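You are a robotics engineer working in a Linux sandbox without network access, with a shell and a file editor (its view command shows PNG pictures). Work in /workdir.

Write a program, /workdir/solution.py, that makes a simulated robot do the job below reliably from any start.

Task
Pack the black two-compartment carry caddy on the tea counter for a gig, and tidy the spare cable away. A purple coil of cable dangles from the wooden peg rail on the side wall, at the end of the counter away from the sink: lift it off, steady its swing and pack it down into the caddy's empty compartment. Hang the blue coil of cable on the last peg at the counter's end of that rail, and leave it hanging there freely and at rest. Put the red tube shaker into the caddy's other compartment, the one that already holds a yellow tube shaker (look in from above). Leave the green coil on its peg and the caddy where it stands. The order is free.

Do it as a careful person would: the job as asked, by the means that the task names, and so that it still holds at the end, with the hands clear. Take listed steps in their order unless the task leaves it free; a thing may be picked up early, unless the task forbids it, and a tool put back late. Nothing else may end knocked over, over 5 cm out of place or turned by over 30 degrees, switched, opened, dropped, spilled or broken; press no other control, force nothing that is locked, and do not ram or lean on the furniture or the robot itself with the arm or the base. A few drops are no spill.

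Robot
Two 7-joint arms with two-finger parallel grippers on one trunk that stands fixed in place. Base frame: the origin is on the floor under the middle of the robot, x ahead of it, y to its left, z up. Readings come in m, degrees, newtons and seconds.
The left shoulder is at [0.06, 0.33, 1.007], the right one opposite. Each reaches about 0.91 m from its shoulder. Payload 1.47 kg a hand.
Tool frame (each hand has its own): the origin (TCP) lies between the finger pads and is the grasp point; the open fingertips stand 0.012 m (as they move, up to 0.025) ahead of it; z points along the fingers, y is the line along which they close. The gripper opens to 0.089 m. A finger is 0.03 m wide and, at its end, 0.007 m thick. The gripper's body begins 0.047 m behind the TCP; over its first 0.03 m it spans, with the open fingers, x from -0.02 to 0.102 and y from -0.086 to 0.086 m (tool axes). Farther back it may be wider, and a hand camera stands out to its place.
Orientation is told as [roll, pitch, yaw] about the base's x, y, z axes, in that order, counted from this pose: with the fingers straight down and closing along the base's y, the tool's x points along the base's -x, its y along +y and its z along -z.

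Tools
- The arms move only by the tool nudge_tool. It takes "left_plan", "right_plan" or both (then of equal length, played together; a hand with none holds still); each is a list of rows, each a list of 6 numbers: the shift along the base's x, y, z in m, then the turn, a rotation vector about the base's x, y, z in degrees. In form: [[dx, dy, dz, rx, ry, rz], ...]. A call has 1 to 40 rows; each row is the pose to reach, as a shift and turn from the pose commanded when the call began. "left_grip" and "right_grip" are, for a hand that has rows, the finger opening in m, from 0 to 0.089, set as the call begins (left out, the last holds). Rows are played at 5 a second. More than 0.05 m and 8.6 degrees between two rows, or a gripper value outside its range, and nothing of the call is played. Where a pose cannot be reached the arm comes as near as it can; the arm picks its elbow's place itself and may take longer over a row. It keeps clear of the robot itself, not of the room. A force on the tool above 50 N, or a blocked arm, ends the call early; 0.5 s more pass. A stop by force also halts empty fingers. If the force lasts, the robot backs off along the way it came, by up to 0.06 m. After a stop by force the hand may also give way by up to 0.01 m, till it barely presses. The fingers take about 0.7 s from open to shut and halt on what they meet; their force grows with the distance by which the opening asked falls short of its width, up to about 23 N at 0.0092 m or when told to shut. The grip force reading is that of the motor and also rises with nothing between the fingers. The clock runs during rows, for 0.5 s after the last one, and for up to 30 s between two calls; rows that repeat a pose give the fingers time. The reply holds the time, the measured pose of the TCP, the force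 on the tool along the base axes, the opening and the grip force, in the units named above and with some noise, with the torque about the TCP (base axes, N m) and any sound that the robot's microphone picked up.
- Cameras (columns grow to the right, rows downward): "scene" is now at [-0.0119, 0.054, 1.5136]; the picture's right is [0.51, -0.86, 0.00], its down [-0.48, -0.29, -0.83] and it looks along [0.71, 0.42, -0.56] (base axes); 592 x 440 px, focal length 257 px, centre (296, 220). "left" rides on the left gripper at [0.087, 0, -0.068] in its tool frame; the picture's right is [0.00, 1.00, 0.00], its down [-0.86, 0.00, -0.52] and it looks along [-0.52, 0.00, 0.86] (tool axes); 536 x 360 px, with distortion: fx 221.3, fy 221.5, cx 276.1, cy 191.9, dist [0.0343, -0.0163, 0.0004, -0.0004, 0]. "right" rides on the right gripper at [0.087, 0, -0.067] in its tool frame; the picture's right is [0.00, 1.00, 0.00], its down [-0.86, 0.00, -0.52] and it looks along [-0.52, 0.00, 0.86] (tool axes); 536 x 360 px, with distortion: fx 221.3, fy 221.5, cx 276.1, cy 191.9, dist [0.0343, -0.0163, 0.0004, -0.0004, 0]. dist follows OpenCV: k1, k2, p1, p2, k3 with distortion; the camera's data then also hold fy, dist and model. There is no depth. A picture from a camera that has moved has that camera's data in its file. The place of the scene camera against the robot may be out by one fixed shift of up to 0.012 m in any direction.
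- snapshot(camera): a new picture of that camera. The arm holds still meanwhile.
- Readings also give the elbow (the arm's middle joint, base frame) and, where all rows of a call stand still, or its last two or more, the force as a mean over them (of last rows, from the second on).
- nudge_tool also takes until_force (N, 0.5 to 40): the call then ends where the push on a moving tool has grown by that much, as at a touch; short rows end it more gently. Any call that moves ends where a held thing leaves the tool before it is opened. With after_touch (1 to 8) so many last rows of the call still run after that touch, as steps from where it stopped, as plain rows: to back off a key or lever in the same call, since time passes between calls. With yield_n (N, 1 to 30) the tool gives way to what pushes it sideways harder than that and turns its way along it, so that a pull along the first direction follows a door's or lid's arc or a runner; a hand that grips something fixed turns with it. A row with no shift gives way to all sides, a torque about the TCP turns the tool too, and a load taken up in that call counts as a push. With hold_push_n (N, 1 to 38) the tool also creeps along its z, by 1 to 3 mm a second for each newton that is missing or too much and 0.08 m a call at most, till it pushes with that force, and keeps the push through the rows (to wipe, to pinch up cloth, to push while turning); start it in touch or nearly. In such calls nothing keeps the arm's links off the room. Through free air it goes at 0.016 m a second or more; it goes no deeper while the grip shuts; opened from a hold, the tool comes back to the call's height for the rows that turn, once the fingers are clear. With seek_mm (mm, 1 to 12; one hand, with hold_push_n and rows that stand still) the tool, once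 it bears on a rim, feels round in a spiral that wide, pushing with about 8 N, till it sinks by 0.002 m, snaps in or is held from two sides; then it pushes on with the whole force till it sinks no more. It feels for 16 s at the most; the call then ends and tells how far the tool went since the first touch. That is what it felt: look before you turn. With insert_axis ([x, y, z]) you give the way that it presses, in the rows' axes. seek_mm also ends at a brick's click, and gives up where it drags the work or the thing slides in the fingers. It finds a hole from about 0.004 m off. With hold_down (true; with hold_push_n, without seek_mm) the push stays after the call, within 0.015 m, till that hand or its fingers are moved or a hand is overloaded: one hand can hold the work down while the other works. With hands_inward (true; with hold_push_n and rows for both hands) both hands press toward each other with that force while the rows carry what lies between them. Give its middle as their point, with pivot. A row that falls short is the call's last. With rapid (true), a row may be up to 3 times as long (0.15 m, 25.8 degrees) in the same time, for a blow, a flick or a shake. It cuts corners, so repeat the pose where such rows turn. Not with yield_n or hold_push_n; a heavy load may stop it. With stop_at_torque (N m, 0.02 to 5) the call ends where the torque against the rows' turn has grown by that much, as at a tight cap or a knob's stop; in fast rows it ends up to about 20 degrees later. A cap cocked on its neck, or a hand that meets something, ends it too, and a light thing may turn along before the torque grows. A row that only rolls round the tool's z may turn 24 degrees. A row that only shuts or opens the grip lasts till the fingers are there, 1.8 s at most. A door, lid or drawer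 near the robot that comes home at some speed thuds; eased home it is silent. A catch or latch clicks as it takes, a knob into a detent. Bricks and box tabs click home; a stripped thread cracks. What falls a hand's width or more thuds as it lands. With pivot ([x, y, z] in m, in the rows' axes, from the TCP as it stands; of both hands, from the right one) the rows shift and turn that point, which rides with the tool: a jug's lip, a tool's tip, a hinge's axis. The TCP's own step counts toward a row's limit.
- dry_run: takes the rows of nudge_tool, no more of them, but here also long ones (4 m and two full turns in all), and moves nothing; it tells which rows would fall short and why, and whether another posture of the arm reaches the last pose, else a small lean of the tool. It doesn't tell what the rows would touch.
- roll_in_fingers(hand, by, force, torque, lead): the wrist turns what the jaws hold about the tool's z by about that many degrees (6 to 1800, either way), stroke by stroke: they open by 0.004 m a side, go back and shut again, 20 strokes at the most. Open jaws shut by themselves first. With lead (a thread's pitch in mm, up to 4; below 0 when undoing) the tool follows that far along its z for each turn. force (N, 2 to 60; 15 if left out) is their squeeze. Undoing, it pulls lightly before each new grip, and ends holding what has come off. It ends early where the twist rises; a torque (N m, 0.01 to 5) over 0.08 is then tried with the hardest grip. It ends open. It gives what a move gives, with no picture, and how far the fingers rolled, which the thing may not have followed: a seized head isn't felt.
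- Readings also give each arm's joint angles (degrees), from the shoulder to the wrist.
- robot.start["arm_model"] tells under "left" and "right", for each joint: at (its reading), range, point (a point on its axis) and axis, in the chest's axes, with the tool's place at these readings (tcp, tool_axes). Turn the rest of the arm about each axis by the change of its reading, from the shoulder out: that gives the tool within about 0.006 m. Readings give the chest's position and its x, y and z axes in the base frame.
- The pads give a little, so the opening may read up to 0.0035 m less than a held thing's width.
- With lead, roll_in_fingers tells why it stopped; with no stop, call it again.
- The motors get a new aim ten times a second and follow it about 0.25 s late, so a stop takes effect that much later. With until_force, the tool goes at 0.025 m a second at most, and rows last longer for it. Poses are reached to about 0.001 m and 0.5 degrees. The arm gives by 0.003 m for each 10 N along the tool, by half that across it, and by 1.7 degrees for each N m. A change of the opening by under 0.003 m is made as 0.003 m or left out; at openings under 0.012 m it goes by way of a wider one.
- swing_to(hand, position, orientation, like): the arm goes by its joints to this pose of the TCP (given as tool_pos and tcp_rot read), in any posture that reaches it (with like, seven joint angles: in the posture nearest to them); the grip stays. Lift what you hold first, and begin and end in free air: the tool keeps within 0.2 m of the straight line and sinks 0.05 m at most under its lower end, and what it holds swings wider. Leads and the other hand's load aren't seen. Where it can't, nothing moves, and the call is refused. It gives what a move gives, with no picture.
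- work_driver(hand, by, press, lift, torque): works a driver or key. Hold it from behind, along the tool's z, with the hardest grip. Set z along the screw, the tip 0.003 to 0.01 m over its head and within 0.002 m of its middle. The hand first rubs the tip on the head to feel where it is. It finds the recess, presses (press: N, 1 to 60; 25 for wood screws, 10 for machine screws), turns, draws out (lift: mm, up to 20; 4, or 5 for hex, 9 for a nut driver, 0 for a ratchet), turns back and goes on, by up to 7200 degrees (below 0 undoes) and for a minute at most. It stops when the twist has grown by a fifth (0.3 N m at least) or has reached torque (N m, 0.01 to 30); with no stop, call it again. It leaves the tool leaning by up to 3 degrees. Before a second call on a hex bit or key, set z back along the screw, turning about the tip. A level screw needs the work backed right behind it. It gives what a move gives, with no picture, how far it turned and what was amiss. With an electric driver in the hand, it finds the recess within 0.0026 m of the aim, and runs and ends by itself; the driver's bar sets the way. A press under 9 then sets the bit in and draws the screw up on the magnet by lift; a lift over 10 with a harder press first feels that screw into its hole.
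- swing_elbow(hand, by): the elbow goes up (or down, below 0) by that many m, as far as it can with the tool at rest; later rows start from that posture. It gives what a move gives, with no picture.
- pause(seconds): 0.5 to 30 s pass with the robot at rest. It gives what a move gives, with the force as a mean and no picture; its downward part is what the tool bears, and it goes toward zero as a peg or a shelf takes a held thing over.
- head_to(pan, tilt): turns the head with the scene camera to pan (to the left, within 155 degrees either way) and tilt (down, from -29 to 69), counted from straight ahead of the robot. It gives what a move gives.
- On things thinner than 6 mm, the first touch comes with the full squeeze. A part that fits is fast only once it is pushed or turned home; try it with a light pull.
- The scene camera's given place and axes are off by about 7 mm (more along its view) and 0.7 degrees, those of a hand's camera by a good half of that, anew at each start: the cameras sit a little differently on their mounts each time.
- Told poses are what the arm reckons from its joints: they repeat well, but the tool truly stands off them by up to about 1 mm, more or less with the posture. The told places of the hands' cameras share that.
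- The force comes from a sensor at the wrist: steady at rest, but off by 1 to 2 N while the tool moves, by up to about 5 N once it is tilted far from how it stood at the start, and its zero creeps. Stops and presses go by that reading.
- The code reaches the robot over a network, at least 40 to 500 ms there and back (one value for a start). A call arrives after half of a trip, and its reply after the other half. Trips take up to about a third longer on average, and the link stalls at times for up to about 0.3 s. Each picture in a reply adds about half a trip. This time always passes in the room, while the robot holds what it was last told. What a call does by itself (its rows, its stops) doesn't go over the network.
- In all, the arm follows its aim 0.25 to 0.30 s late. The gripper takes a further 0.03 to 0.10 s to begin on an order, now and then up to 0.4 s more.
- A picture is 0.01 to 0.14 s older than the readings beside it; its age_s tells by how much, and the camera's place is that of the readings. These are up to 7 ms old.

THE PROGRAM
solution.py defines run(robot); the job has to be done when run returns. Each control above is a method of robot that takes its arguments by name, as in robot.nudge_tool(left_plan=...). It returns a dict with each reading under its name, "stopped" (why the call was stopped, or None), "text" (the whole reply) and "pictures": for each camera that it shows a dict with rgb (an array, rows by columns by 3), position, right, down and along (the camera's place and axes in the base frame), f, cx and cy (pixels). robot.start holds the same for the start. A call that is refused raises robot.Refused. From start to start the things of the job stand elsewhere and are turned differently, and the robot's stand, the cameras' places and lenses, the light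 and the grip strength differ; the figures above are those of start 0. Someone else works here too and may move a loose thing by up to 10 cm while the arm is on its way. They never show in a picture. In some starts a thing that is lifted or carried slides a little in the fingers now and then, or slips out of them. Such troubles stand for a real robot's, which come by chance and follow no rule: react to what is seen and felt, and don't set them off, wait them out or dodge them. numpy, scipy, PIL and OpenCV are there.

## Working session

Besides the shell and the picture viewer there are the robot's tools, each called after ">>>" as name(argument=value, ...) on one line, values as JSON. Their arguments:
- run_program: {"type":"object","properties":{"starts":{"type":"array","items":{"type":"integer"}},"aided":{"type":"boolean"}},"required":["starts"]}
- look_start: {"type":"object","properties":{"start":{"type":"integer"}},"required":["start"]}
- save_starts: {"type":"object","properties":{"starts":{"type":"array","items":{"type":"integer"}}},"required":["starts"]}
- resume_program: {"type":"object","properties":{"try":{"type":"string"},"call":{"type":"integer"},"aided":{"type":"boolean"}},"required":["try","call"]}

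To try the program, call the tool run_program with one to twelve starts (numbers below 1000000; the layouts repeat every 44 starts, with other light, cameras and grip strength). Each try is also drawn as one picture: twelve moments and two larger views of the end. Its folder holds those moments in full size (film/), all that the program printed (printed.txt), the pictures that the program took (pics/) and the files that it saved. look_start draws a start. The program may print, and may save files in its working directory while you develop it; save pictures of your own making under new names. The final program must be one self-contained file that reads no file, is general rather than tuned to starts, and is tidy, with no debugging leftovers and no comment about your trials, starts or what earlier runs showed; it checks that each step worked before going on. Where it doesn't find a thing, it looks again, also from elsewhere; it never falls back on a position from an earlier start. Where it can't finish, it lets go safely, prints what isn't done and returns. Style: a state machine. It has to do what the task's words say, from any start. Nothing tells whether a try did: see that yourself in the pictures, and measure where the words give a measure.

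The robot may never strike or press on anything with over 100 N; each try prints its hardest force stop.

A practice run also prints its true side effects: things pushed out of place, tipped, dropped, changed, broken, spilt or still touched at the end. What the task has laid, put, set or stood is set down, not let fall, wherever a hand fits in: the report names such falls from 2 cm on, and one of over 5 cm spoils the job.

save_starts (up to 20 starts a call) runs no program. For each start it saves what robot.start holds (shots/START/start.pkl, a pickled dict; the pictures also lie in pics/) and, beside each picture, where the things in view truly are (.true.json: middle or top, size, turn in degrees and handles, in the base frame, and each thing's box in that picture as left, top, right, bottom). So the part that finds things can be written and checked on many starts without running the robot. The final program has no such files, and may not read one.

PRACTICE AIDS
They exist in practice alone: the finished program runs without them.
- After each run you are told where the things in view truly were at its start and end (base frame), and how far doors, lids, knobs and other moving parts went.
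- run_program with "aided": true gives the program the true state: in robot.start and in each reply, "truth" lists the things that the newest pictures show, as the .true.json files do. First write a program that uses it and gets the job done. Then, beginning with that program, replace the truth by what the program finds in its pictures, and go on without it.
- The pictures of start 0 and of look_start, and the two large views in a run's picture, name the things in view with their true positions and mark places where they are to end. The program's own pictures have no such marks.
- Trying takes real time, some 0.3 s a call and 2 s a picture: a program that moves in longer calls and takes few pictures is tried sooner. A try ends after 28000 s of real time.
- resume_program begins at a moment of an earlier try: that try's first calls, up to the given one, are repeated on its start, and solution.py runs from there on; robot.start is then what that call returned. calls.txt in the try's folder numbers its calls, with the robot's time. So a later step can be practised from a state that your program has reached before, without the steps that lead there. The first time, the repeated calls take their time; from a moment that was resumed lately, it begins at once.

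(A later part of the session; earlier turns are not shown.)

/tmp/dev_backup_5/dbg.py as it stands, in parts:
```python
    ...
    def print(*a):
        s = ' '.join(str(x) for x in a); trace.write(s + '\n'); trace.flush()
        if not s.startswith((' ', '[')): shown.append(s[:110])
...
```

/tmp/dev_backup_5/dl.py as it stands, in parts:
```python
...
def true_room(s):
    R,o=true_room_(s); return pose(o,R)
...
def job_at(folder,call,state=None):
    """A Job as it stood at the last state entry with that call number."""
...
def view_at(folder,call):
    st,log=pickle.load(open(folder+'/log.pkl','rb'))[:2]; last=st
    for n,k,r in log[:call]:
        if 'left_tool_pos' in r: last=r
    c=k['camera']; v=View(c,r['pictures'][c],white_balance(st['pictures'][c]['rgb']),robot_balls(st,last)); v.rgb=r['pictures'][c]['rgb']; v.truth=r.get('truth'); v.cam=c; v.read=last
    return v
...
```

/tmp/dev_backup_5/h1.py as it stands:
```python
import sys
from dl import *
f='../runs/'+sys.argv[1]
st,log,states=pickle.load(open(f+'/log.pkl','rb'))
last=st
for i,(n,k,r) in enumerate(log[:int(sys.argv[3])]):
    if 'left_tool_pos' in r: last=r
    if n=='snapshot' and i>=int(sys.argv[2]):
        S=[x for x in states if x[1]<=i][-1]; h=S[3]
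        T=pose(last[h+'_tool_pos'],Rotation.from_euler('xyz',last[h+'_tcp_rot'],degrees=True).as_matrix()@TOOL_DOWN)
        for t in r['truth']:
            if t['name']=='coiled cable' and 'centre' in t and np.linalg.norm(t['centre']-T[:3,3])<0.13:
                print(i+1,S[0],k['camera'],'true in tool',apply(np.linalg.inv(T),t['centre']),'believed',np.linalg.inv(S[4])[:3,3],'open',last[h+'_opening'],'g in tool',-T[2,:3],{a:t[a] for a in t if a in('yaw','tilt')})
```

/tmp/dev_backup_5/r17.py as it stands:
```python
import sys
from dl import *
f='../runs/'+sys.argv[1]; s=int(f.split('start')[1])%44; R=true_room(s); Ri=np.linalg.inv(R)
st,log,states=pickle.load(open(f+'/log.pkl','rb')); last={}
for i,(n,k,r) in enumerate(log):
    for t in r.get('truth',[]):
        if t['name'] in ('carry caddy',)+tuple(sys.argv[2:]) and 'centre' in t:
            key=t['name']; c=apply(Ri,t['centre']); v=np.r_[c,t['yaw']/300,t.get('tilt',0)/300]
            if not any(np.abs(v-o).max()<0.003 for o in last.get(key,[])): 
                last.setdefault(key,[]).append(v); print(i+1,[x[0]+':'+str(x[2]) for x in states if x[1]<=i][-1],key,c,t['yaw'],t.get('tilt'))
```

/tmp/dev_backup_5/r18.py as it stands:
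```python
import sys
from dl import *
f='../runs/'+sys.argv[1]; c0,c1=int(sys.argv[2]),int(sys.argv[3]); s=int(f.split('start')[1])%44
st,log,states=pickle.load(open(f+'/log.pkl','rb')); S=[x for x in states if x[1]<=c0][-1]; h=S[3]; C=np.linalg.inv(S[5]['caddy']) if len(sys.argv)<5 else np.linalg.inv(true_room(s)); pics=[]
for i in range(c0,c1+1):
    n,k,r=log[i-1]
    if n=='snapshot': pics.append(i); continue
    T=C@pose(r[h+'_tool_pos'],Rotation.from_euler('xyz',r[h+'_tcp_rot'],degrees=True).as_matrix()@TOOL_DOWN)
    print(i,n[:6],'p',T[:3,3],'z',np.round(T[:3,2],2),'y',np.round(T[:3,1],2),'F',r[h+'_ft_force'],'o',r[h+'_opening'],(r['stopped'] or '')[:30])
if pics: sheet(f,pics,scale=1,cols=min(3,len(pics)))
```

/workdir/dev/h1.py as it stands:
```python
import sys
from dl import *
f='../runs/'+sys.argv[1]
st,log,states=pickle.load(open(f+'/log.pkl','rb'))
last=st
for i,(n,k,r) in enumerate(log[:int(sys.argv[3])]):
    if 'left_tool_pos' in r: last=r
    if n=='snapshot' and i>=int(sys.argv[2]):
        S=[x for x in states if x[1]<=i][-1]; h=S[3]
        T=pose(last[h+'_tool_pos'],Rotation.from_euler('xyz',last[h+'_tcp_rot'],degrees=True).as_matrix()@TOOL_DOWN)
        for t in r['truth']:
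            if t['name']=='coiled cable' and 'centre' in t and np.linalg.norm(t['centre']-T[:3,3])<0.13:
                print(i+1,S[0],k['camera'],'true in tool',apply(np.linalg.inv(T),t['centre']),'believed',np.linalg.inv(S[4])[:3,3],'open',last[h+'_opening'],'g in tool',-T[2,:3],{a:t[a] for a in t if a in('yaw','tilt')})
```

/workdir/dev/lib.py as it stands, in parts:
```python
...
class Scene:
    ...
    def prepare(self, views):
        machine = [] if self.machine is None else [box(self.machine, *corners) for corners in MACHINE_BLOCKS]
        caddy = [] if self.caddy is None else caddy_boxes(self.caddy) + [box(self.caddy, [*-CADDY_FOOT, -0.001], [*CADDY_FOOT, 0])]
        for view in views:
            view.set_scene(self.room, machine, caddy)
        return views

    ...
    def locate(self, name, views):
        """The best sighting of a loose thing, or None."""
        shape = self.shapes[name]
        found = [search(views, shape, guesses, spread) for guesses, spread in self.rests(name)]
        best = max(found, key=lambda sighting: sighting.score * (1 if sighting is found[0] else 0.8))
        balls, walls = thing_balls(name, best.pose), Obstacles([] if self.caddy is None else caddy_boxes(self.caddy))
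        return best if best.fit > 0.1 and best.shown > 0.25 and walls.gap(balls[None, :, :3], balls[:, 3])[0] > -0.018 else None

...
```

>>> run_program(starts=[149,176,178,186,189,191,194,195,197,198,199,200], aided=true)

```text
start 149: the program ran to its end; ended at 439 s after 142 calls; force stops 0; side effects: none; picture: runs/022_start149/film.png
truly, at the start (base frame, m): coiled cable middle [0.42, 0.496, 1.297], turned 0.0 degrees; caddy top [0.666, -0.011, 0.914], turned 1.0 degrees; coiled cable middle [0.616, 0.33, 0.921], turned -3.0 degrees; tube shaker middle [0.637, 0.163, 0.97], turned 112.0 degrees; caddy top [0.668, -0.128, 0.914], turned 1.0 degrees; tube shaker middle [0.535, -0.156, 0.974], turned -89.0 degrees
truly, at the end (base frame, m): coiled cable middle [0.656, -0.028, 1.002], turned 138.0 degrees; caddy top [0.666, -0.011, 0.914], turned 1.0 degrees; coiled cable middle [0.421, 0.475, 1.302], turned -1.0 degrees; right cable peg top [0.42, 0.455, 1.374], turned 0.0 degrees; tube shaker middle [0.691, -0.15, 0.974], turned -161.0 degrees; caddy top [0.668, -0.128, 0.914], turned 1.0 degrees; carry caddy middle [0.667, -0.069, 1.015], turned 1.0 degrees; tube shaker middle [0.535, -0.157, 0.974], turned -89.0 degrees; coffee machine pod lever middle [0.835, 0.162, 1.145], turned to -0.0 degrees (shut 0.0, open 95.0)
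truly, parts that move: coffee machine pod lever turns from 0 (shut) to 95 (open) degrees: -0 at the start, -0 to -0 on the way, -0 at the end; kettle switch turns from 0 (shut) to 14 (open) degrees: -0 at the start, -0 to -0 on the way, -0 at the end; kettle lid turns from 0 (shut) to 82 (open) degrees: -0 at the start, -0 to -0 on the way, -0 at the end; top tea counter drawer slides from 0 (shut) to 475 (open) mm: 0 at the start, 0 to 0 on the way, 0 at the end; second tea counter drawer slides from 0 (shut) to 475 (open) mm: 0 at the start, 0 to 0 on the way, 0 at the end
carry (red): stopped in row 6 (right hand): the held thing left the tool; the commanded pose is now the measur | done

start 176: the program ran to its end; ended at 320 s after 101 calls; force stops 0; side effects: none; picture: runs/022_start176/film.png
truly, at the start (base frame, m): coiled cable middle [0.37, 0.546, 1.297], turned 0.0 degrees; coiled cable middle [0.58, 0.401, 0.921], turned 180.0 degrees; right cable peg top [0.37, 0.505, 1.374], turned 0.0 degrees; tube shaker middle [0.737, 0.42, 0.97], turned 24.0 degrees; carry caddy middle [0.583, 0.091, 1.015], turned 90.0 degrees
truly, at the end (base frame, m): coiled cable middle [0.54, 0.086, 1.0], turned 39.0 degrees; caddy top [0.525, 0.091, 0.914], turned 90.0 degrees; coiled cable middle [0.37, 0.532, 1.302], turned -175.0 degrees; tube shaker middle [0.648, 0.154, 0.974], turned 151.0 degrees; caddy top [0.642, 0.091, 0.914], turned 90.0 degrees; carry caddy middle [0.584, 0.091, 1.015], turned 90.0 degrees; coffee machine pod lever middle [0.785, 0.211, 1.145], turned to -0.0 degrees (shut 0.0, open 95.0); tube shaker middle [0.668, -0.043, 0.974], turned 0.0 degrees
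truly, parts that move: coffee machine pod lever turns from 0 (shut) to 95 (open) degrees: -0 at the start, -0 to -0 on the way, -0 at the end; kettle lid turns from 0 (shut) to 82 (open) degrees: -0 at the start, -0 to -0 on the way, -0 at the end; kettle switch turns from 0 (shut) to 14 (open) degrees: -0 at the start, -0 to -0 on the way, -0 at the end; coffee machine brew button slides from 0 (shut) to 2 (open) mm: -0 at the start, -0 to -0 on the way, -0 at the end; top tea counter drawer slides from 0 (shut) to 475 (open) mm: 0 at the start, 0 to 0 on the way, 0 at the end; second tea counter drawer slides from 0 (shut) to 475 (open) mm: 0 at the start, 0 to 0 on the way, 0 at the end
done

start 178: the program ran to its end; ended at 498 s after 148 calls; force stops 0; side effects: none; picture: runs/022_start178/film.png
truly, at the start (base frame, m): coiled cable middle [0.37, 0.496, 1.297], turned 0.0 degrees; coiled cable middle [0.58, 0.279, 0.921], turned 180.0 degrees; right cable peg top [0.37, 0.455, 1.374], turned 0.0 degrees; tube shaker middle [0.725, 0.325, 0.97], turned -7.0 degrees
truly, at the end (base frame, m): coiled cable middle [0.533, -0.026, 0.999], turned 15.0 degrees; caddy top [0.525, -0.031, 0.914], turned 90.0 degrees; coiled cable middle [0.372, 0.477, 1.302], turned -175.0 degrees; right cable peg top [0.37, 0.455, 1.374], turned 0.0 degrees; tube shaker middle [0.651, 0.103, 0.974], turned -39.0 degrees; caddy top [0.642, -0.031, 0.914], turned 90.0 degrees; carry caddy middle [0.584, -0.031, 1.015], turned 90.0 degrees; coffee machine pod lever middle [0.785, 0.089, 1.145], turned to -0.0 degrees (shut 0.0, open 95.0); tube shaker middle [0.668, -0.165, 0.974], turned 0.0 degrees
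truly, parts that move: coffee machine pod lever turns from 0 (shut) to 95 (open) degrees: -0 at the start, -0 to -0 on the way, -0 at the end; kettle switch turns from 0 (shut) to 14 (open) degrees: -0 at the start, -0 to -0 on the way, -0 at the end; kettle lid turns from 0 (shut) to 82 (open) degrees: -0 at the start, -0 to -0 on the way, -0 at the end; top tea counter drawer slides from 0 (shut) to 475 (open) mm: 0 at the start, 0 to 0 on the way, 0 at the end; second tea counter drawer slides from 0 (shut) to 475 (open) mm: 0 at the start, 0 to 0 on the way, 0 at the end
carry (red): stopped in row 10 (left hand): the held thing left the tool; the commanded pose is now the measur | done

start 186: the program ran to its end; ended at 392 s after 124 calls; force stops 0; side effects: none; picture: runs/022_start186/film.png
truly, at the start (base frame, m): coiled cable middle [0.47, 0.546, 1.297], turned 0.0 degrees; coiled cable middle [0.68, 0.347, 0.921], turned 180.0 degrees; tube shaker middle [0.846, 0.357, 0.97], turned -59.0 degrees; coiled cable middle [0.01, 0.546, 1.297], turned 0.0 degrees
truly, at the end (base frame, m): coiled cable middle [0.636, 0.052, 1.0], turned -112.0 degrees; caddy top [0.625, 0.037, 0.914], turned 90.0 degrees; coiled cable middle [0.471, 0.525, 1.301], turned -179.0 degrees; right cable peg top [0.47, 0.505, 1.374], turned 0.0 degrees; tube shaker middle [0.767, 0.164, 0.974], turned -83.0 degrees; carry caddy middle [0.684, 0.037, 1.015], turned 90.0 degrees; tube shaker middle [0.768, -0.097, 0.974], turned 0.0 degrees
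truly, parts that move: coffee machine pod lever turns from 0 (shut) to 95 (open) degrees: -0 at the start, -0 to -0 on the way, -0 at the end; kettle lid turns from 0 (shut) to 82 (open) degrees: -0 at the start, -0 to -0 on the way, -0 at the end; coffee machine brew button slides from 0 (shut) to 2 (open) mm: -0 at the start, -0 to -0 on the way, -0 at the end; top tea counter drawer slides from 0 (shut) to 475 (open) mm: 0 at the start, 0 to 0 on the way, 0 at the end; kettle switch turns from 0 (shut) to 14 (open) degrees: -0 at the start, -0 to -0 on the way, -0 at the end; second tea counter drawer slides from 0 (shut) to 475 (open) mm: 0 at the start, 0 to 0 on the way, 0 at the end
done

start 189: the program ran to its end; ended at 334 s after 112 calls; force stops 0; side effects: none; picture: runs/022_start189/film.png
truly, at the start (base frame, m): coiled cable middle [0.648, 0.054, 1.297], turned -45.0 degrees; caddy top [0.438, -0.424, 0.914], turned 45.0 degrees; coiled cable middle [0.742, -0.191, 0.921], turned 39.0 degrees; right cable peg top [0.619, 0.025, 1.374], turned -45.0 degrees; tube shaker middle [0.808, -0.368, 0.97], turned 47.0 degrees; coiled cable middle [0.323, 0.379, 1.297], turned -45.0 degrees; carry caddy middle [0.479, -0.465, 1.015], turned 45.0 degrees; tube shaker middle [0.444, -0.62, 0.974], turned -45.0 degrees; coffee machine pod lever middle [0.708, -0.524, 1.145], turned to -0.0 degrees (shut 0.0, open 95.0)
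truly, at the end (base frame, m): coiled cable middle [0.464, -0.415, 1.0], turned 171.0 degrees; caddy top [0.439, -0.424, 0.914], turned 45.0 degrees; coiled cable middle [0.637, 0.048, 1.299], turned 135.0 degrees; right cable peg top [0.619, 0.025, 1.374], turned -45.0 degrees; tube shaker middle [0.531, -0.514, 0.974], turned -156.0 degrees; coiled cable middle [0.323, 0.379, 1.297], turned -45.0 degrees; carry caddy middle [0.48, -0.466, 1.015], turned 45.0 degrees; coffee machine pod lever middle [0.708, -0.524, 1.145], turned to -0.0 degrees (shut 0.0, open 95.0); tube shaker middle [0.444, -0.62, 0.974], turned -45.0 degrees
truly, parts that move: coffee machine pod lever turns from 0 (shut) to 95 (open) degrees: -0 at the start, -0 to -0 on the way, -0 at the end; coffee machine brew button slides from 0 (shut) to 2 (open) mm: -0 at the start, -0 to -0 on the way, -0 at the end; top tea counter drawer slides from 0 (shut) to 475 (open) mm: 0 at the start, 0 to 0 on the way, 0 at the end; kettle switch turns from 0 (shut) to 14 (open) degrees: -0 at the start, -0 to -0 on the way, -0 at the end; kettle lid turns from 0 (shut) to 82 (open) degrees: -0 at the start, -0 to -0 on the way, -0 at the end; second tea counter drawer slides from 0 (shut) to 475 (open) mm: 0 at the start, 0 to 0 on the way, 0 at the end
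done

start 191: the program ran to its end; ended at 431 s after 133 calls; force stops 0; side effects: none; picture: runs/022_start191/film.png
truly, at the start (base frame, m): coiled cable middle [0.37, 0.496, 1.297], turned 0.0 degrees; coiled cable middle [0.563, 0.37, 0.921], turned -87.0 degrees; right cable peg top [0.37, 0.455, 1.374], turned 0.0 degrees; tube shaker middle [0.72, 0.275, 0.97], turned 148.0 degrees
truly, at the end (base frame, m): coiled cable middle [0.536, -0.026, 0.998], turned -143.0 degrees; caddy top [0.525, -0.04, 0.914], turned 90.0 degrees; coiled cable middle [0.374, 0.476, 1.3], turned 0.0 degrees; tube shaker middle [0.664, 0.001, 0.974], turned 117.0 degrees; caddy top [0.642, -0.04, 0.914], turned 90.0 degrees; carry caddy middle [0.584, -0.04, 1.015], turned 90.0 degrees; coffee machine pod lever middle [0.785, 0.08, 1.145], turned to -0.0 degrees (shut 0.0, open 95.0); tube shaker middle [0.668, -0.174, 0.974], turned 0.0 degrees
truly, parts that move: coffee machine pod lever turns from 0 (shut) to 95 (open) degrees: -0 at the start, -0 to -0 on the way, -0 at the end; kettle lid turns from 0 (shut) to 82 (open) degrees: -0 at the start, -0 to -0 on the way, -0 at the end; kettle switch turns from 0 (shut) to 14 (open) degrees: -0 at the start, -0 to -0 on the way, -0 at the end; coffee machine brew button slides from 0 (shut) to 2 (open) mm: -0 at the start, -0 to -0 on the way, -0 at the end; top tea counter drawer slides from 0 (shut) to 475 (open) mm: 0 at the start, 0 to 0 on the way, 0 at the end; second tea counter drawer slides from 0 (shut) to 475 (open) mm: 0 at the start, 0 to 0 on the way, 0 at the end
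done

start 194: the program ran to its end; ended at 289 s after 96 calls; force stops 0; side effects: none; picture: runs/022_start194/film.png
truly, at the start (base frame, m): coiled cable middle [0.648, 0.054, 1.297], turned -45.0 degrees; caddy top [0.436, -0.422, 0.914], turned 45.0 degrees; coiled cable middle [0.742, -0.196, 0.921], turned -41.0 degrees; right cable peg top [0.619, 0.025, 1.374], turned -45.0 degrees; tube shaker middle [0.844, -0.33, 0.97], turned -19.0 degrees; coiled cable middle [0.323, 0.379, 1.297], turned -45.0 degrees; carry caddy middle [0.477, -0.463, 1.015], turned 45.0 degrees; tube shaker middle [0.442, -0.618, 0.974], turned -45.0 degrees; coffee machine pod lever middle [0.705, -0.522, 1.145], turned to -0.0 degrees (shut 0.0, open 95.0)
truly, at the end (base frame, m): coiled cable middle [0.449, -0.425, 1.0], turned 179.0 degrees; caddy top [0.436, -0.422, 0.914], turned 45.0 degrees; coiled cable middle [0.635, 0.039, 1.301], turned -45.0 degrees; right cable peg top [0.619, 0.025, 1.374], turned -45.0 degrees; tube shaker middle [0.52, -0.505, 0.974], turned 107.0 degrees; coiled cable middle [0.323, 0.379, 1.297], turned -45.0 degrees; carry caddy middle [0.478, -0.464, 1.015], turned 45.0 degrees; tube shaker middle [0.442, -0.618, 0.974], turned -45.0 degrees
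truly, parts that move: coffee machine pod lever turns from 0 (shut) to 95 (open) degrees: -0 at the start, -0 to -0 on the way, -0 at the end; coffee machine brew button slides from 0 (shut) to 2 (open) mm: -0 at the start, -0 to -0 on the way, -0 at the end; top tea counter drawer slides from 0 (shut) to 475 (open) mm: 0 at the start, 0 to 0 on the way, 0 at the end; kettle switch turns from 0 (shut) to 14 (open) degrees: -0 at the start, -0 to -0 on the way, -0 at the end; kettle lid turns from 0 (shut) to 82 (open) degrees: -0 at the start, -0 to -0 on the way, -0 at the end; second tea counter drawer slides from 0 (shut) to 475 (open) mm: 0 at the start, 0 to 0 on the way, 0 at the end
done

start 195: the program ran to its end; ended at 533 s after 168 calls; force stops 0; side effects: none; picture: runs/022_start195/film.png
truly, at the start (base frame, m): coiled cable middle [0.719, 0.054, 1.297], turned -45.0 degrees; caddy top [0.422, -0.462, 0.914], turned 45.0 degrees; coiled cable middle [0.706, -0.258, 0.921], turned 142.0 degrees; right cable peg top [0.689, 0.025, 1.374], turned -45.0 degrees; tube shaker middle [0.84, -0.362, 0.97], turned -34.0 degrees; coiled cable middle [0.393, 0.379, 1.297], turned -45.0 degrees; carry caddy middle [0.463, -0.503, 1.015], turned 45.0 degrees; tube shaker middle [0.428, -0.657, 0.974], turned -45.0 degrees; coffee machine pod lever middle [0.691, -0.561, 1.145], turned to -0.0 degrees (shut 0.0, open 95.0)
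truly, at the end (base frame, m): coiled cable middle [0.421, -0.476, 1.0], turned 103.0 degrees; caddy top [0.413, -0.468, 0.914], turned 43.0 degrees; coiled cable middle [0.698, 0.035, 1.303], turned 135.0 degrees; right cable peg top [0.689, 0.025, 1.374], turned -45.0 degrees; tube shaker middle [0.504, -0.55, 0.974], turned 84.0 degrees; coiled cable middle [0.393, 0.379, 1.297], turned -45.0 degrees; carry caddy middle [0.453, -0.51, 1.015], turned 43.0 degrees; coffee machine pod lever middle [0.691, -0.561, 1.145], turned to -0.0 degrees (shut 0.0, open 95.0); tube shaker middle [0.412, -0.664, 0.974], turned -47.0 degrees
truly, parts that move: coffee machine pod lever turns from 0 (shut) to 95 (open) degrees: -0 at the start, -0 to -0 on the way, -0 at the end; kettle lid turns from 0 (shut) to 82 (open) degrees: -0 at the start, -0 to -0 on the way, -0 at the end; kettle switch turns from 0 (shut) to 14 (open) degrees: -0 at the start, -0 to -0 on the way, 0 at the end; coffee machine brew button slides from 0 (shut) to 2 (open) mm: -0 at the start, -0 to -0 on the way, -0 at the end; top tea counter drawer slides from 0 (shut) to 475 (open) mm: 0 at the start, 0 to 0 on the way, 0 at the end; second tea counter drawer slides from 0 (shut) to 475 (open) mm: 0 at the start, 0 to 0 on the way, 0 at the end
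carry (red): stopped in row 14 (right hand): the held thing left the tool; the commanded pose is now the measu | carry (red): stopped in row 19 (right hand): the held thing left the tool; the commanded pose is now the measu | done

start 197: the program ran to its end; ended at 465 s after 135 calls; force stops 0; side effects: none; picture: runs/022_start197/film.png
truly, at the start (base frame, m): coiled cable middle [0.42, 0.546, 1.297], turned 0.0 degrees; coiled cable middle [0.652, 0.394, 0.921], turned -173.0 degrees; right cable peg top [0.42, 0.505, 1.374], turned 0.0 degrees; tube shaker middle [0.852, 0.499, 0.97], turned -5.0 degrees
truly, at the end (base frame, m): coiled cable middle [0.637, 0.079, 1.002], turned -113.0 degrees; caddy top [0.625, 0.06, 0.914], turned 90.0 degrees; coiled cable middle [0.42, 0.538, 1.301], turned -173.0 degrees; right cable peg top [0.42, 0.505, 1.374], turned 0.0 degrees; tube shaker middle [0.768, 0.188, 0.974], turned 152.0 degrees; caddy top [0.742, 0.06, 0.914], turned 90.0 degrees; carry caddy middle [0.683, 0.06, 1.015], turned 90.0 degrees; coffee machine pod lever middle [0.885, 0.18, 1.145], turned to -0.0 degrees (shut 0.0, open 95.0); tube shaker middle [0.768, -0.074, 0.974], turned 0.0 degrees
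truly, parts that move: coffee machine pod lever turns from 0 (shut) to 95 (open) degrees: -0 at the start, -0 to -0 on the way, -0 at the end; kettle switch turns from 0 (shut) to 14 (open) degrees: -0 at the start, -0 to -0 on the way, -0 at the end; coffee machine brew button slides from 0 (shut) to 2 (open) mm: -0 at the start, -0 to -0 on the way, -0 at the end; top tea counter drawer slides from 0 (shut) to 475 (open) mm: 0 at the start, 0 to 0 on the way, 0 at the end; kettle lid turns from 0 (shut) to 82 (open) degrees: -0 at the start, -0 to -0 on the way, -0 at the end; second tea counter drawer slides from 0 (shut) to 475 (open) mm: 0 at the start, 0 to 0 on the way, 0 at the end
carry (red): stopped in row 12 (left hand): the held thing left the tool; the commanded pose is now the measur | done

start 198: the program ran to its end; ended at 523 s after 146 calls; force stops 0; side effects: none; picture: runs/022_start198/film.png
truly, at the start (base frame, m): coiled cable middle [0.683, 0.019, 1.297], turned -45.0 degrees; coiled cable middle [0.755, -0.211, 0.921], turned 93.0 degrees; right cable peg top [0.654, -0.011, 1.374], turned -45.0 degrees; tube shaker middle [0.943, -0.351, 0.97], turned -137.0 degrees; coiled cable middle [0.358, 0.344, 1.297], turned -45.0 degrees; carry caddy middle [0.523, -0.509, 1.015], turned 45.0 degrees; tube shaker middle [0.487, -0.663, 0.974], turned -45.0 degrees
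truly, at the end (base frame, m): coiled cable middle [0.488, -0.477, 1.001], turned -176.0 degrees; caddy top [0.482, -0.468, 0.914], turned 45.0 degrees; coiled cable middle [0.665, 0.005, 1.301], turned -36.0 degrees; right cable peg top [0.654, -0.011, 1.374], turned -45.0 degrees; tube shaker middle [0.585, -0.542, 0.974], turned 41.0 degrees; caddy top [0.564, -0.551, 0.914], turned 45.0 degrees; carry caddy middle [0.523, -0.509, 1.015], turned 45.0 degrees; coffee machine pod lever middle [0.75, -0.567, 1.145], turned to -0.0 degrees (shut 0.0, open 95.0); tube shaker middle [0.488, -0.664, 0.974], turned -45.0 degrees
truly, parts that move: coffee machine pod lever turns from 0 (shut) to 95 (open) degrees: -0 at the start, -0 to -0 on the way, -0 at the end; coffee machine brew button slides from 0 (shut) to 2 (open) mm: -0 at the start, -0 to -0 on the way, -0 at the end; top tea counter drawer slides from 0 (shut) to 475 (open) mm: 0 at the start, 0 to 0 on the way, 0 at the end; kettle switch turns from 0 (shut) to 14 (open) degrees: -0 at the start, -0 to -0 on the way, -0 at the end; kettle lid turns from 0 (shut) to 82 (open) degrees: -0 at the start, -0 to -0 on the way, -0 at the end; second tea counter drawer slides from 0 (shut) to 475 (open) mm: 0 at the start, 0 to 0 on the way, 0 at the end
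take (purple): stopped in row 5 (right hand): the force on the tool changed by as much as was asked; the comma | approach (red): the thing isn't seen twice in the same place | approach (red): the thing isn't seen twice in the same place | done

start 199: the program ran to its end; ended at 371 s after 124 calls; force stops 0; side effects: none; picture: runs/022_start199/film.png
truly, at the start (base frame, m): coiled cable middle [0.719, 0.054, 1.297], turned -45.0 degrees; coiled cable middle [0.762, -0.188, 0.921], turned 114.0 degrees; right cable peg top [0.689, 0.025, 1.374], turned -45.0 degrees; tube shaker middle [0.851, -0.373, 0.97], turned 137.0 degrees; coiled cable middle [0.393, 0.379, 1.297], turned -45.0 degrees; carry caddy middle [0.554, -0.47, 1.015], turned 45.0 degrees; tube shaker middle [0.519, -0.624, 0.974], turned -45.0 degrees
truly, at the end (base frame, m): coiled cable middle [0.533, -0.424, 0.999], turned 92.0 degrees; caddy top [0.514, -0.428, 0.914], turned 45.0 degrees; coiled cable middle [0.713, 0.048, 1.301], turned -34.0 degrees; right cable peg top [0.689, 0.025, 1.374], turned -45.0 degrees; tube shaker middle [0.682, -0.422, 0.978], turned -140.0 degrees; caddy top [0.597, -0.511, 0.914], turned 45.0 degrees; coiled cable middle [0.393, 0.379, 1.297], turned -45.0 degrees; carry caddy middle [0.555, -0.47, 1.015], turned 45.0 degrees; tube shaker middle [0.52, -0.624, 0.974], turned -45.0 degrees
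truly, parts that move: coffee machine pod lever turns from 0 (shut) to 95 (open) degrees: -0 at the start, -0 to -0 on the way, -0 at the end; kettle switch turns from 0 (shut) to 14 (open) degrees: -0 at the start, -0 to -0 on the way, -0 at the end; kettle lid turns from 0 (shut) to 82 (open) degrees: -0 at the start, -0 to -0 on the way, -0 at the end; coffee machine brew button slides from 0 (shut) to 2 (open) mm: -0 at the start, -0 to -0 on the way, -0 at the end; top tea counter drawer slides from 0 (shut) to 475 (open) mm: 0 at the start, 0 to 0 on the way, 0 at the end; second tea counter drawer slides from 0 (shut) to 475 (open) mm: 0 at the start, 0 to 0 on the way, 0 at the end
carry (red): stopped in row 15 (right hand): the held thing left the tool; the commanded pose is now the measu | done

start 200: the program ran to its end; ended at 452 s after 155 calls; force stops 0; side effects: none; picture: runs/022_start200/film.png
truly, at the start (base frame, m): coiled cable middle [0.719, 0.054, 1.297], turned -45.0 degrees; coiled cable middle [0.775, -0.206, 0.921], turned -169.0 degrees; right cable peg top [0.689, 0.025, 1.374], turned -45.0 degrees; tube shaker middle [0.893, -0.378, 0.97], turned -121.0 degrees; coiled cable middle [0.393, 0.379, 1.297], turned -45.0 degrees; carry caddy middle [0.551, -0.466, 1.015], turned 45.0 degrees; tube shaker middle [0.516, -0.621, 0.974], turned -45.0 degrees
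truly, at the end (base frame, m): coiled cable middle [0.524, -0.421, 0.998], turned 93.0 degrees; caddy top [0.51, -0.425, 0.914], turned 45.0 degrees; coiled cable middle [0.7, 0.036, 1.302], turned 139.0 degrees; right cable peg top [0.689, 0.025, 1.374], turned -45.0 degrees; tube shaker middle [0.613, -0.497, 0.974], turned 40.0 degrees; caddy top [0.593, -0.508, 0.914], turned 45.0 degrees; coiled cable middle [0.393, 0.379, 1.297], turned -45.0 degrees; carry caddy middle [0.551, -0.466, 1.015], turned 45.0 degrees; coffee machine pod lever middle [0.778, -0.524, 1.145], turned to -0.0 degrees (shut 0.0, open 95.0); tube shaker middle [0.516, -0.621, 0.974], turned -45.0 degrees
truly, parts that move: coffee machine pod lever turns from 0 (shut) to 95 (open) degrees: -0 at the start, -0 to -0 on the way, -0 at the end; kettle switch turns from 0 (shut) to 14 (open) degrees: -0 at the start, -0 to -0 on the way, -0 at the end; kettle lid turns from 0 (shut) to 82 (open) degrees: -0 at the start, -0 to -0 on the way, -0 at the end; coffee machine brew button slides from 0 (shut) to 2 (open) mm: -0 at the start, -0 to -0 on the way, -0 at the end; top tea counter drawer slides from 0 (shut) to 475 (open) mm: 0 at the start, 0 to 0 on the way, 0 at the end; second tea counter drawer slides from 0 (shut) to 475 (open) mm: 0 at the start, 0 to 0 on the way, 0 at the end
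lower (blue): stopped in row 8 (right hand): the force on the tool changed by as much as was asked; the comman | done
```

```bash
cd /workdir; grep -h "   pivot" runs/022*/trace.txt | tr -d ' ' | sed 's/pivot//' | tr '\n' ' '; echo; for r in 199 198 195; do echo "== $r"; sed -n '/plan red/,$p' runs/022_start$r/trace.txt | cut -c1-70 | tr '\n' ';'; echo; done; echo == 200; sed -n '/plan blue/,/plan red/p' runs/022_start200/trace.txt | cut -c1-70 | tr '\n' ';'; echo; echo == 149; sed -n '/plan purple/,/plan blue/p' runs/022_start149/trace.txt | cut -c1-70 | tr '\n' ';'
```

```text
[3.-1.0.] [11.3.-0.] [-5.-9.-0.] [-4.2.-0.] [-11.6.-0.] [-4.-1.-0.] [1.1.0.] [-2.7.0.] [-5.3.0.] [0.-1.0.] [-3.2.-0.] [-1.5.-0.] [2.-6.-0.] [5.-8.0.] [-1.2.0.] [1.1.0.] [4.-3.0.] [3.-4.-0.] [1.-2.-0.] [2.-3.0.] [6.-2.0.] [4.-3.-0.] [0.-8.0.] [-1.3.0.] [3.-4.0.] [6.0.0.] [-2.2.0.] [-1.1.0.] [6.-3.0.] [-0.-6.0.] [2.0.-0.] [-4.0.0.] [6.-1.-0.] [7.-8.-0.] [-0.1.-0.] [2.10.-0.] [-7.-6.0.] [2.-2.0.] [-2.1.0.] [3.-9.-0.] [5.-2.-0.] [7.3.-0.] [-9.-5.-0.] [-0.6.-0.] [8.1.-0.] [8.-4.-0.] [5.-6.-0.] [-34.-5.0.] [-5.-10.0.] [-6.-2.0.] [31.6.-0.] [3.-4.0.] 
== 199
   plan red right 1.79 0;[approach t=278 call 97];   approach [-0. -1.  0.];[take t=308 call 100];   there 0.43 0.99;   width 0.0473;[steady t=322 call 107];   in hand: not seen;[carry t=324 call 110] cpu 127 mem 336;carry (red): stopped in row 15 (right hand): the held thing left the t;[recover t=338 call 112];[choose t=341 call 115] cpu 138 mem 357;[search t=341 call 115];[choose t=356 call 120] cpu 143 mem 357;[inspect t=356 call 120];[choose t=370 call 124] cpu 146 mem 357;[finish t=370 call 124] cpu 146 mem 357;done;
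== 198
   plan red None inf 0;   detour 0.19 1.11 right right;[approach t=208 call 64];   approach [-11.   6.   0.];   approach [14. -7.  0.];   approach [-12.   6.   0.];   approach [13. -7.  0.];approach (red): the thing isn't seen twice in the same place;[recover t=283 call 75];[choose t=288 call 78] cpu 147 mem 366;[plan t=288 call 78];   plan red None inf 0;   detour 0.19 1.32 right right;[approach t=288 call 78];   approach [-13.   6.   0.];   approach [13. -6.  0.];   approach [-14.   7.   0.];   approach [14. -7.  0.];approach (red): the thing isn't seen twice in the same place;[recover t=352 call 87];[choose t=356 call 90] cpu 203 mem 374;[plan t=356 call 90];   plan red None inf 0;   detour 0.19 1.36 right right;[approach t=356 call 90];   approach [-13.   6.   0.];   approach [-3.  2.  0.];[take t=397 call 95];   there 0.37 0.94;   width 0.0475;[steady t=411 call 102];   in hand [-0.  0.  1.] [0. 1. 0.];[carry t=413 call 105] cpu 239 mem 374;   in hand [ 0. -0.  1.] [0. 1. 0.];[lower t=421 call 107];   lower True 0.0004 0 [ 1.1 -3.2  0.9];[release t=427 call 109];   out 0.8 0.0759;   rest [  9. -13.  -0.] False;   rest [-0.  0.  0.] False;[choose t=438 call 115] cpu 247 mem 374;[plan t=438 call 115];   plan red right 0.19 0;[approach t=438 call 115];   approach [-1. -3.  0.];[take t=456 call 118];   there 0.89 0.83;   width 0.0472;[steady t=471 call 125];   in hand [-0.  0.  1.] [ 0.  1. -0.];[carry t=473 call 128] cpu 260 mem 374;   in hand [ 2. -0. -1.] [ 0.  0. -0.];[lower t=492 call 132];   lower True -0.0007 -0.0 [-0.2  0.8  0.9];[release t=501 call 135];   out 0.6 0.0759;   out 0.7 0.0766;   out 1.1 0.0759;   rest [0. 0. 0.] True;[choose t=513 call 141] cpu 270 mem 374;[inspect t=513 call 141];[choose t=523 call 146] cpu 273 mem 374;[finish t=523 call 146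] cpu 273 mem 374;done;
== 195
   plan red right 0.58 0;[approach t=222 call 68];   approach [1. 3. 0.];[take t=241 call 71];   there 0.91 0.88;   width 0.0476;[steady t=256 call 78];   in hand [-0. -0. -2.] [-0.  0. -0.];[carry t=258 call 81] cpu 102 mem 323;carry (red): stopped in row 14 (right hand): the held thing left the t;[recover t=270 call 83];[choose t=272 call 86] cpu 111 mem 337;[search t=272 call 86];[choose t=286 call 91] cpu 115 mem 337;[plan t=286 call 91];   plan red right 4.07 0;   detour 0.09 2.74 right right;[approach t=286 call 91];   approach [-1. -0.  0.];[take t=320 call 94];   there 0.87 0.89;   width 0.0473;[steady t=335 call 101];   in hand [-0. -0. -1.] [-0.  1. -0.];[carry t=336 call 104] cpu 144 mem 337;carry (red): stopped in row 19 (right hand): the held thing left the t;[recover t=345 call 105];[choose t=348 call 108] cpu 152 mem 351;[plan t=348 call 108];   plan red None inf 0;   detour 0.09 inf None right;   plan red None inf 1;   detour 0.09 1.59 right right;[approach t=348 call 108];   approach [ 2. -3.  0.];[take t=385 call 111];   there 0.02 0.79;   width 0.0493;[steady t=400 call 118];   in hand [-0. -0. -1.] [ 0. -1.  0.];[carry t=402 call 121] cpu 185 mem 373;   in hand [-1. -0. -3.] [ 0. -2.  0.];[lower t=420 call 124];   lower True 0.006 0 [0.6 0.1 0. ];[release t=425 call 126];   out 0.7 0.0765;   rest [-7. -7. -6.] False;   rest [0. 0. 0.] False;[choose t=435 call 132] cpu 199 mem 373;[plan t=435 call 132];   plan red right 0.09 0;[approach t=435 call 132];   approach [-1.  8.  0.];   approach [-1. -1.  0.];[take t=462 call 137];   there 0.82 0.84;   width 0.0473;[steady t=477 call 144];   in hand [ 0. -0.  1.] [ 0.  1. -0.];[carry t=478 call 147] cpu 218 mem 373;   in hand [ 2. -0.  5.] [ 0. -2. -0.];[lower t=498 call 152];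   lower True 0.0074 -0.0 [ 0.4 -0.4  0.2];[release t=507 call 155];   out 0.9 0.0762;   out 0.7 0.0762;   out 0.9 0.0762;   rest [-6.  3. -4.] True;   rest [-0.  0.  0.] True;[choose t=523 call 163] cpu 233 mem 373;[inspect t=523 call 163];[choose t=532 call 168] cpu 235 mem 373;[finish t=532 call 168] cpu 235 mem 373;done;
== 200
   plan blue right 0.04 0;[approach t=124 call 35];   approach [0. 3. 0.];[take t=142 call 39];   there 0.44 0.66;   width 0.0281;[approach t=157 call 46];   approach [-1. -1.  0.];[take t=163 call 49];   there 0.48 0.66;   width 0.026;[approach t=178 call 56];   approach [-3. -1.  0.];[take t=182 call 59];   there 0.47 0.66;   width 0.0231;[steady t=196 call 66];   pivot [ 5. -6. -0.];   in hand [-1. -0.  2.] [ 0. -1. -0.];[carry t=198 call 69] cpu 73 mem 346;   pivot [-34.  -5.   0.];   pivot [ -5. -10.   0.];   in hand [-0. -1. -0.] [ 1. -1.  0.];[lower t=225 call 77];lower (blue): stopped in row 8 (right hand): the force on the tool cha;[recover t=233 call 79];[steady t=233 call 79];   pivot [-6. -2.  0.];   in hand [-0. -0. -0.] [ 1. -1.  1.];[carry t=235 call 82] cpu 88 mem 346;   pivot [31.  6. -0.];   pivot [ 3. -4.  0.];   in hand [-0.  0.  2.] [-1. -1.  0.];[lower t=257 call 88];   lower True 0.0009 0 [-2.   1.5 -2.1];[release t=267 call 90];   out 2.2 0.0636;   rest [ 5. -2.  4.] True;   rest [1. 0. 0.] True;[choose t=278 call 96] cpu 106 mem 346;[plan t=278 call 96];   plan red right 2.73 0;
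== 149
   plan purple left 0.37 0;[approach t=36 call 11];   approach [-7.  2. -9.];   approach [ 0. -0.  0.];[take t=73 call 17];   there 0.6 0.55;   width 0.0237;[steady t=90 call 23];   pivot [ 3. -1.  0.];   in hand [7. 2. 1.] [1. 8. 1.];   caddy [ 0. -0.  0.] 0.0 0.77 1.0;[carry t=92 call 27] cpu 47 mem 317;   pivot [11.  3. -0.];   in hand [ 8.  2. -0.] [3. 6. 2.];[lower t=110 call 31];   lower True 0.0015 0.0 [ 0.  -0.2 -2. ];[release t=120 call 33];   out 2.6 0.0637;   out 2.7 0.0637;   rest [ 32. -14.  -8.] True;   rest [-0.  0. -0.] True;[choose t=133 call 40] cpu 56 mem 321;[plan t=133 call 40];   plan blue left 0.0 0;
```

```bash
cd /workdir/dev; python h1.py 022_start200 58 89 | cut -c1-170; python r18.py ../runs/022_start198 66 75 room | cut -c1-120; python r17.py 022_start198 'tube shaker' | head -4; python - <<'E'
from dl import *
f='../runs/022_start198'; J,log=job_at(f,64,'approach'); R=np.linalg.inv(true_room(22)); print((R@J.scene.things['red'])[:3,3])
vs=[]
for c in range(66,76):
    if log[c-1][0]=='snapshot':
        v=view_at(f,c); J.scene.prepare([v]); s=J.scene.locate('red',[v]); vs.append(v); print(c,(R@s.pose)[:3,3],round(s.fit,2),round(s.shown,2), (R@J.scene.locate('red',vs[-2:]).pose)[:3,3])
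E
```

```text
62 take right true in tool [ 0.002 -0.084  0.013] believed [-0.    -0.086  0.014] open 0.0517 g in tool [-0.    -0.002  1.   ] {'yaw': -170.0, 'tilt': 0}
64 take right true in tool [-0.008 -0.081  0.013] believed [-0.    -0.086  0.014] open 0.0231 g in tool [-0.003 -0.002  1.   ] {'yaw': -163.0, 'tilt': 0}
68 steady right true in tool [-0.007 -0.081  0.014] believed [-0.    -0.086  0.014] open 0.0231 g in tool [-0.005  0.002  1.   ] {'yaw': -162.0, 'tilt': 0}
69 steady scene true in tool [-0.007 -0.081  0.014] believed [-0.    -0.086  0.014] open 0.0231 g in tool [-0.005  0.002  1.   ] {'yaw': -162.0, 'tilt': 0}
72 carry right true in tool [-0.005 -0.081  0.017] believed [-0.    -0.086  0.014] open 0.0228 g in tool [ 0.867 -0.498 -0.003] {'yaw': 138.0, 'tilt': 92}
73 carry scene true in tool [-0.005 -0.081  0.017] believed [-0.    -0.086  0.014] open 0.0228 g in tool [ 0.867 -0.498 -0.003] {'yaw': 138.0, 'tilt': 92}
76 carry right true in tool [-0.005 -0.081  0.018] believed [-0.    -0.086  0.014] open 0.0228 g in tool [0.798 0.232 0.557] {'yaw': 154.0, 'tilt': 55}
77 carry scene true in tool [-0.005 -0.081  0.018] believed [-0.    -0.086  0.014] open 0.0228 g in tool [0.798 0.232 0.557] {'yaw': 154.0, 'tilt': 55}
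81 steady right true in tool [-0.004 -0.08   0.016] believed [ 0.002 -0.089  0.004] open 0.0228 g in tool [0.799 0.233 0.555] {'yaw': 153.0, 'tilt': 56}
82 steady scene true in tool [-0.004 -0.08   0.016] believed [ 0.002 -0.089  0.004] open 0.0228 g in tool [0.799 0.233 0.555] {'yaw': 153.0, 'tilt': 56}
84 carry right true in tool [-0.005 -0.081  0.017] believed [ 0.002 -0.089  0.004] open 0.0228 g in tool [0.568 0.692 0.446] {'yaw': 164.0, 'tilt': 62}
85 carry scene true in tool [-0.005 -0.081  0.017] believed [ 0.002 -0.089  0.004] open 0.0228 g in tool [0.568 0.692 0.446] {'yaw': 164.0, 'tilt': 62}
87 carry right true in tool [-0.005 -0.082  0.016] believed [ 0.002 -0.089  0.004] open 0.0228 g in tool [ 0.964 -0.264  0.043] {'yaw': 137.0, 'tilt': 89}
88 carry scene true in tool [-0.005 -0.082  0.016] believed [ 0.002 -0.089  0.004] open 0.0228 g in tool [ 0.964 -0.264  0.043] {'yaw': 137.0, 'tilt': 89}
66 nudge_ p [ 0.068 -0.073  1.22 ] z [ 0.46  0.89 -0.03] y [ 0.55 -0.32 -0.77] F [1.4, -1.8, -1.3] o 0.0677 
67 nudge_ p [ 0.188 -0.05   1.154] z [ 0.61  0.7  -0.38] y [ 0.63 -0.14  0.76] F [0.5, -1.7, -1.0] o 0.0677 
68 nudge_ p [ 0.363 -0.06   1.049] z [ 0.93  0.26 -0.26] y [-0.27  0.96 -0.  ] F [0.7, -2.9, 0.0] o 0.0677 
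70 nudge_ p [ 0.351 -0.064  1.048] z [ 0.93  0.26 -0.26] y [-0.27  0.96  0.  ] F [1.2, -3.0, -0.4] o 0.0677 
72 nudge_ p [ 0.367 -0.06   1.048] z [ 0.93  0.26 -0.26] y [-0.27  0.96 -0.  ] F [1.3, -2.8, -0.3] o 0.0677 
74 nudge_ p [ 0.354 -0.063  1.048] z [ 0.93  0.25 -0.26] y [-0.26  0.97  0.  ] F [0.8, -3.0, -0.5] o 0.0677 
1 survey:None tube shaker [ 0.445 -0.037  0.97 ] -137.0 0
1 survey:None carry caddy [ 0.26  -0.445  1.015] 45.0 0
6 survey:None tube shaker [ 0.344 -0.58   0.974] -45.0 0
101 take:red tube shaker [ 0.446 -0.037  0.984] -137.0 1
[ 0.447 -0.037  0.97 ]
69 [ 0.435 -0.04   0.97 ] 0.72 0.92 [ 0.435 -0.04   0.97 ]
71 [ 0.45  -0.036  0.97 ] 0.81 0.98 [ 0.455 -0.034  0.97 ]
73 [ 0.437 -0.04   0.97 ] 0.74 0.92 [ 0.455 -0.035  0.97 ]
75 [ 0.451 -0.035  0.97 ] 0.81 0.98 [ 0.435 -0.04   0.97 ]
```

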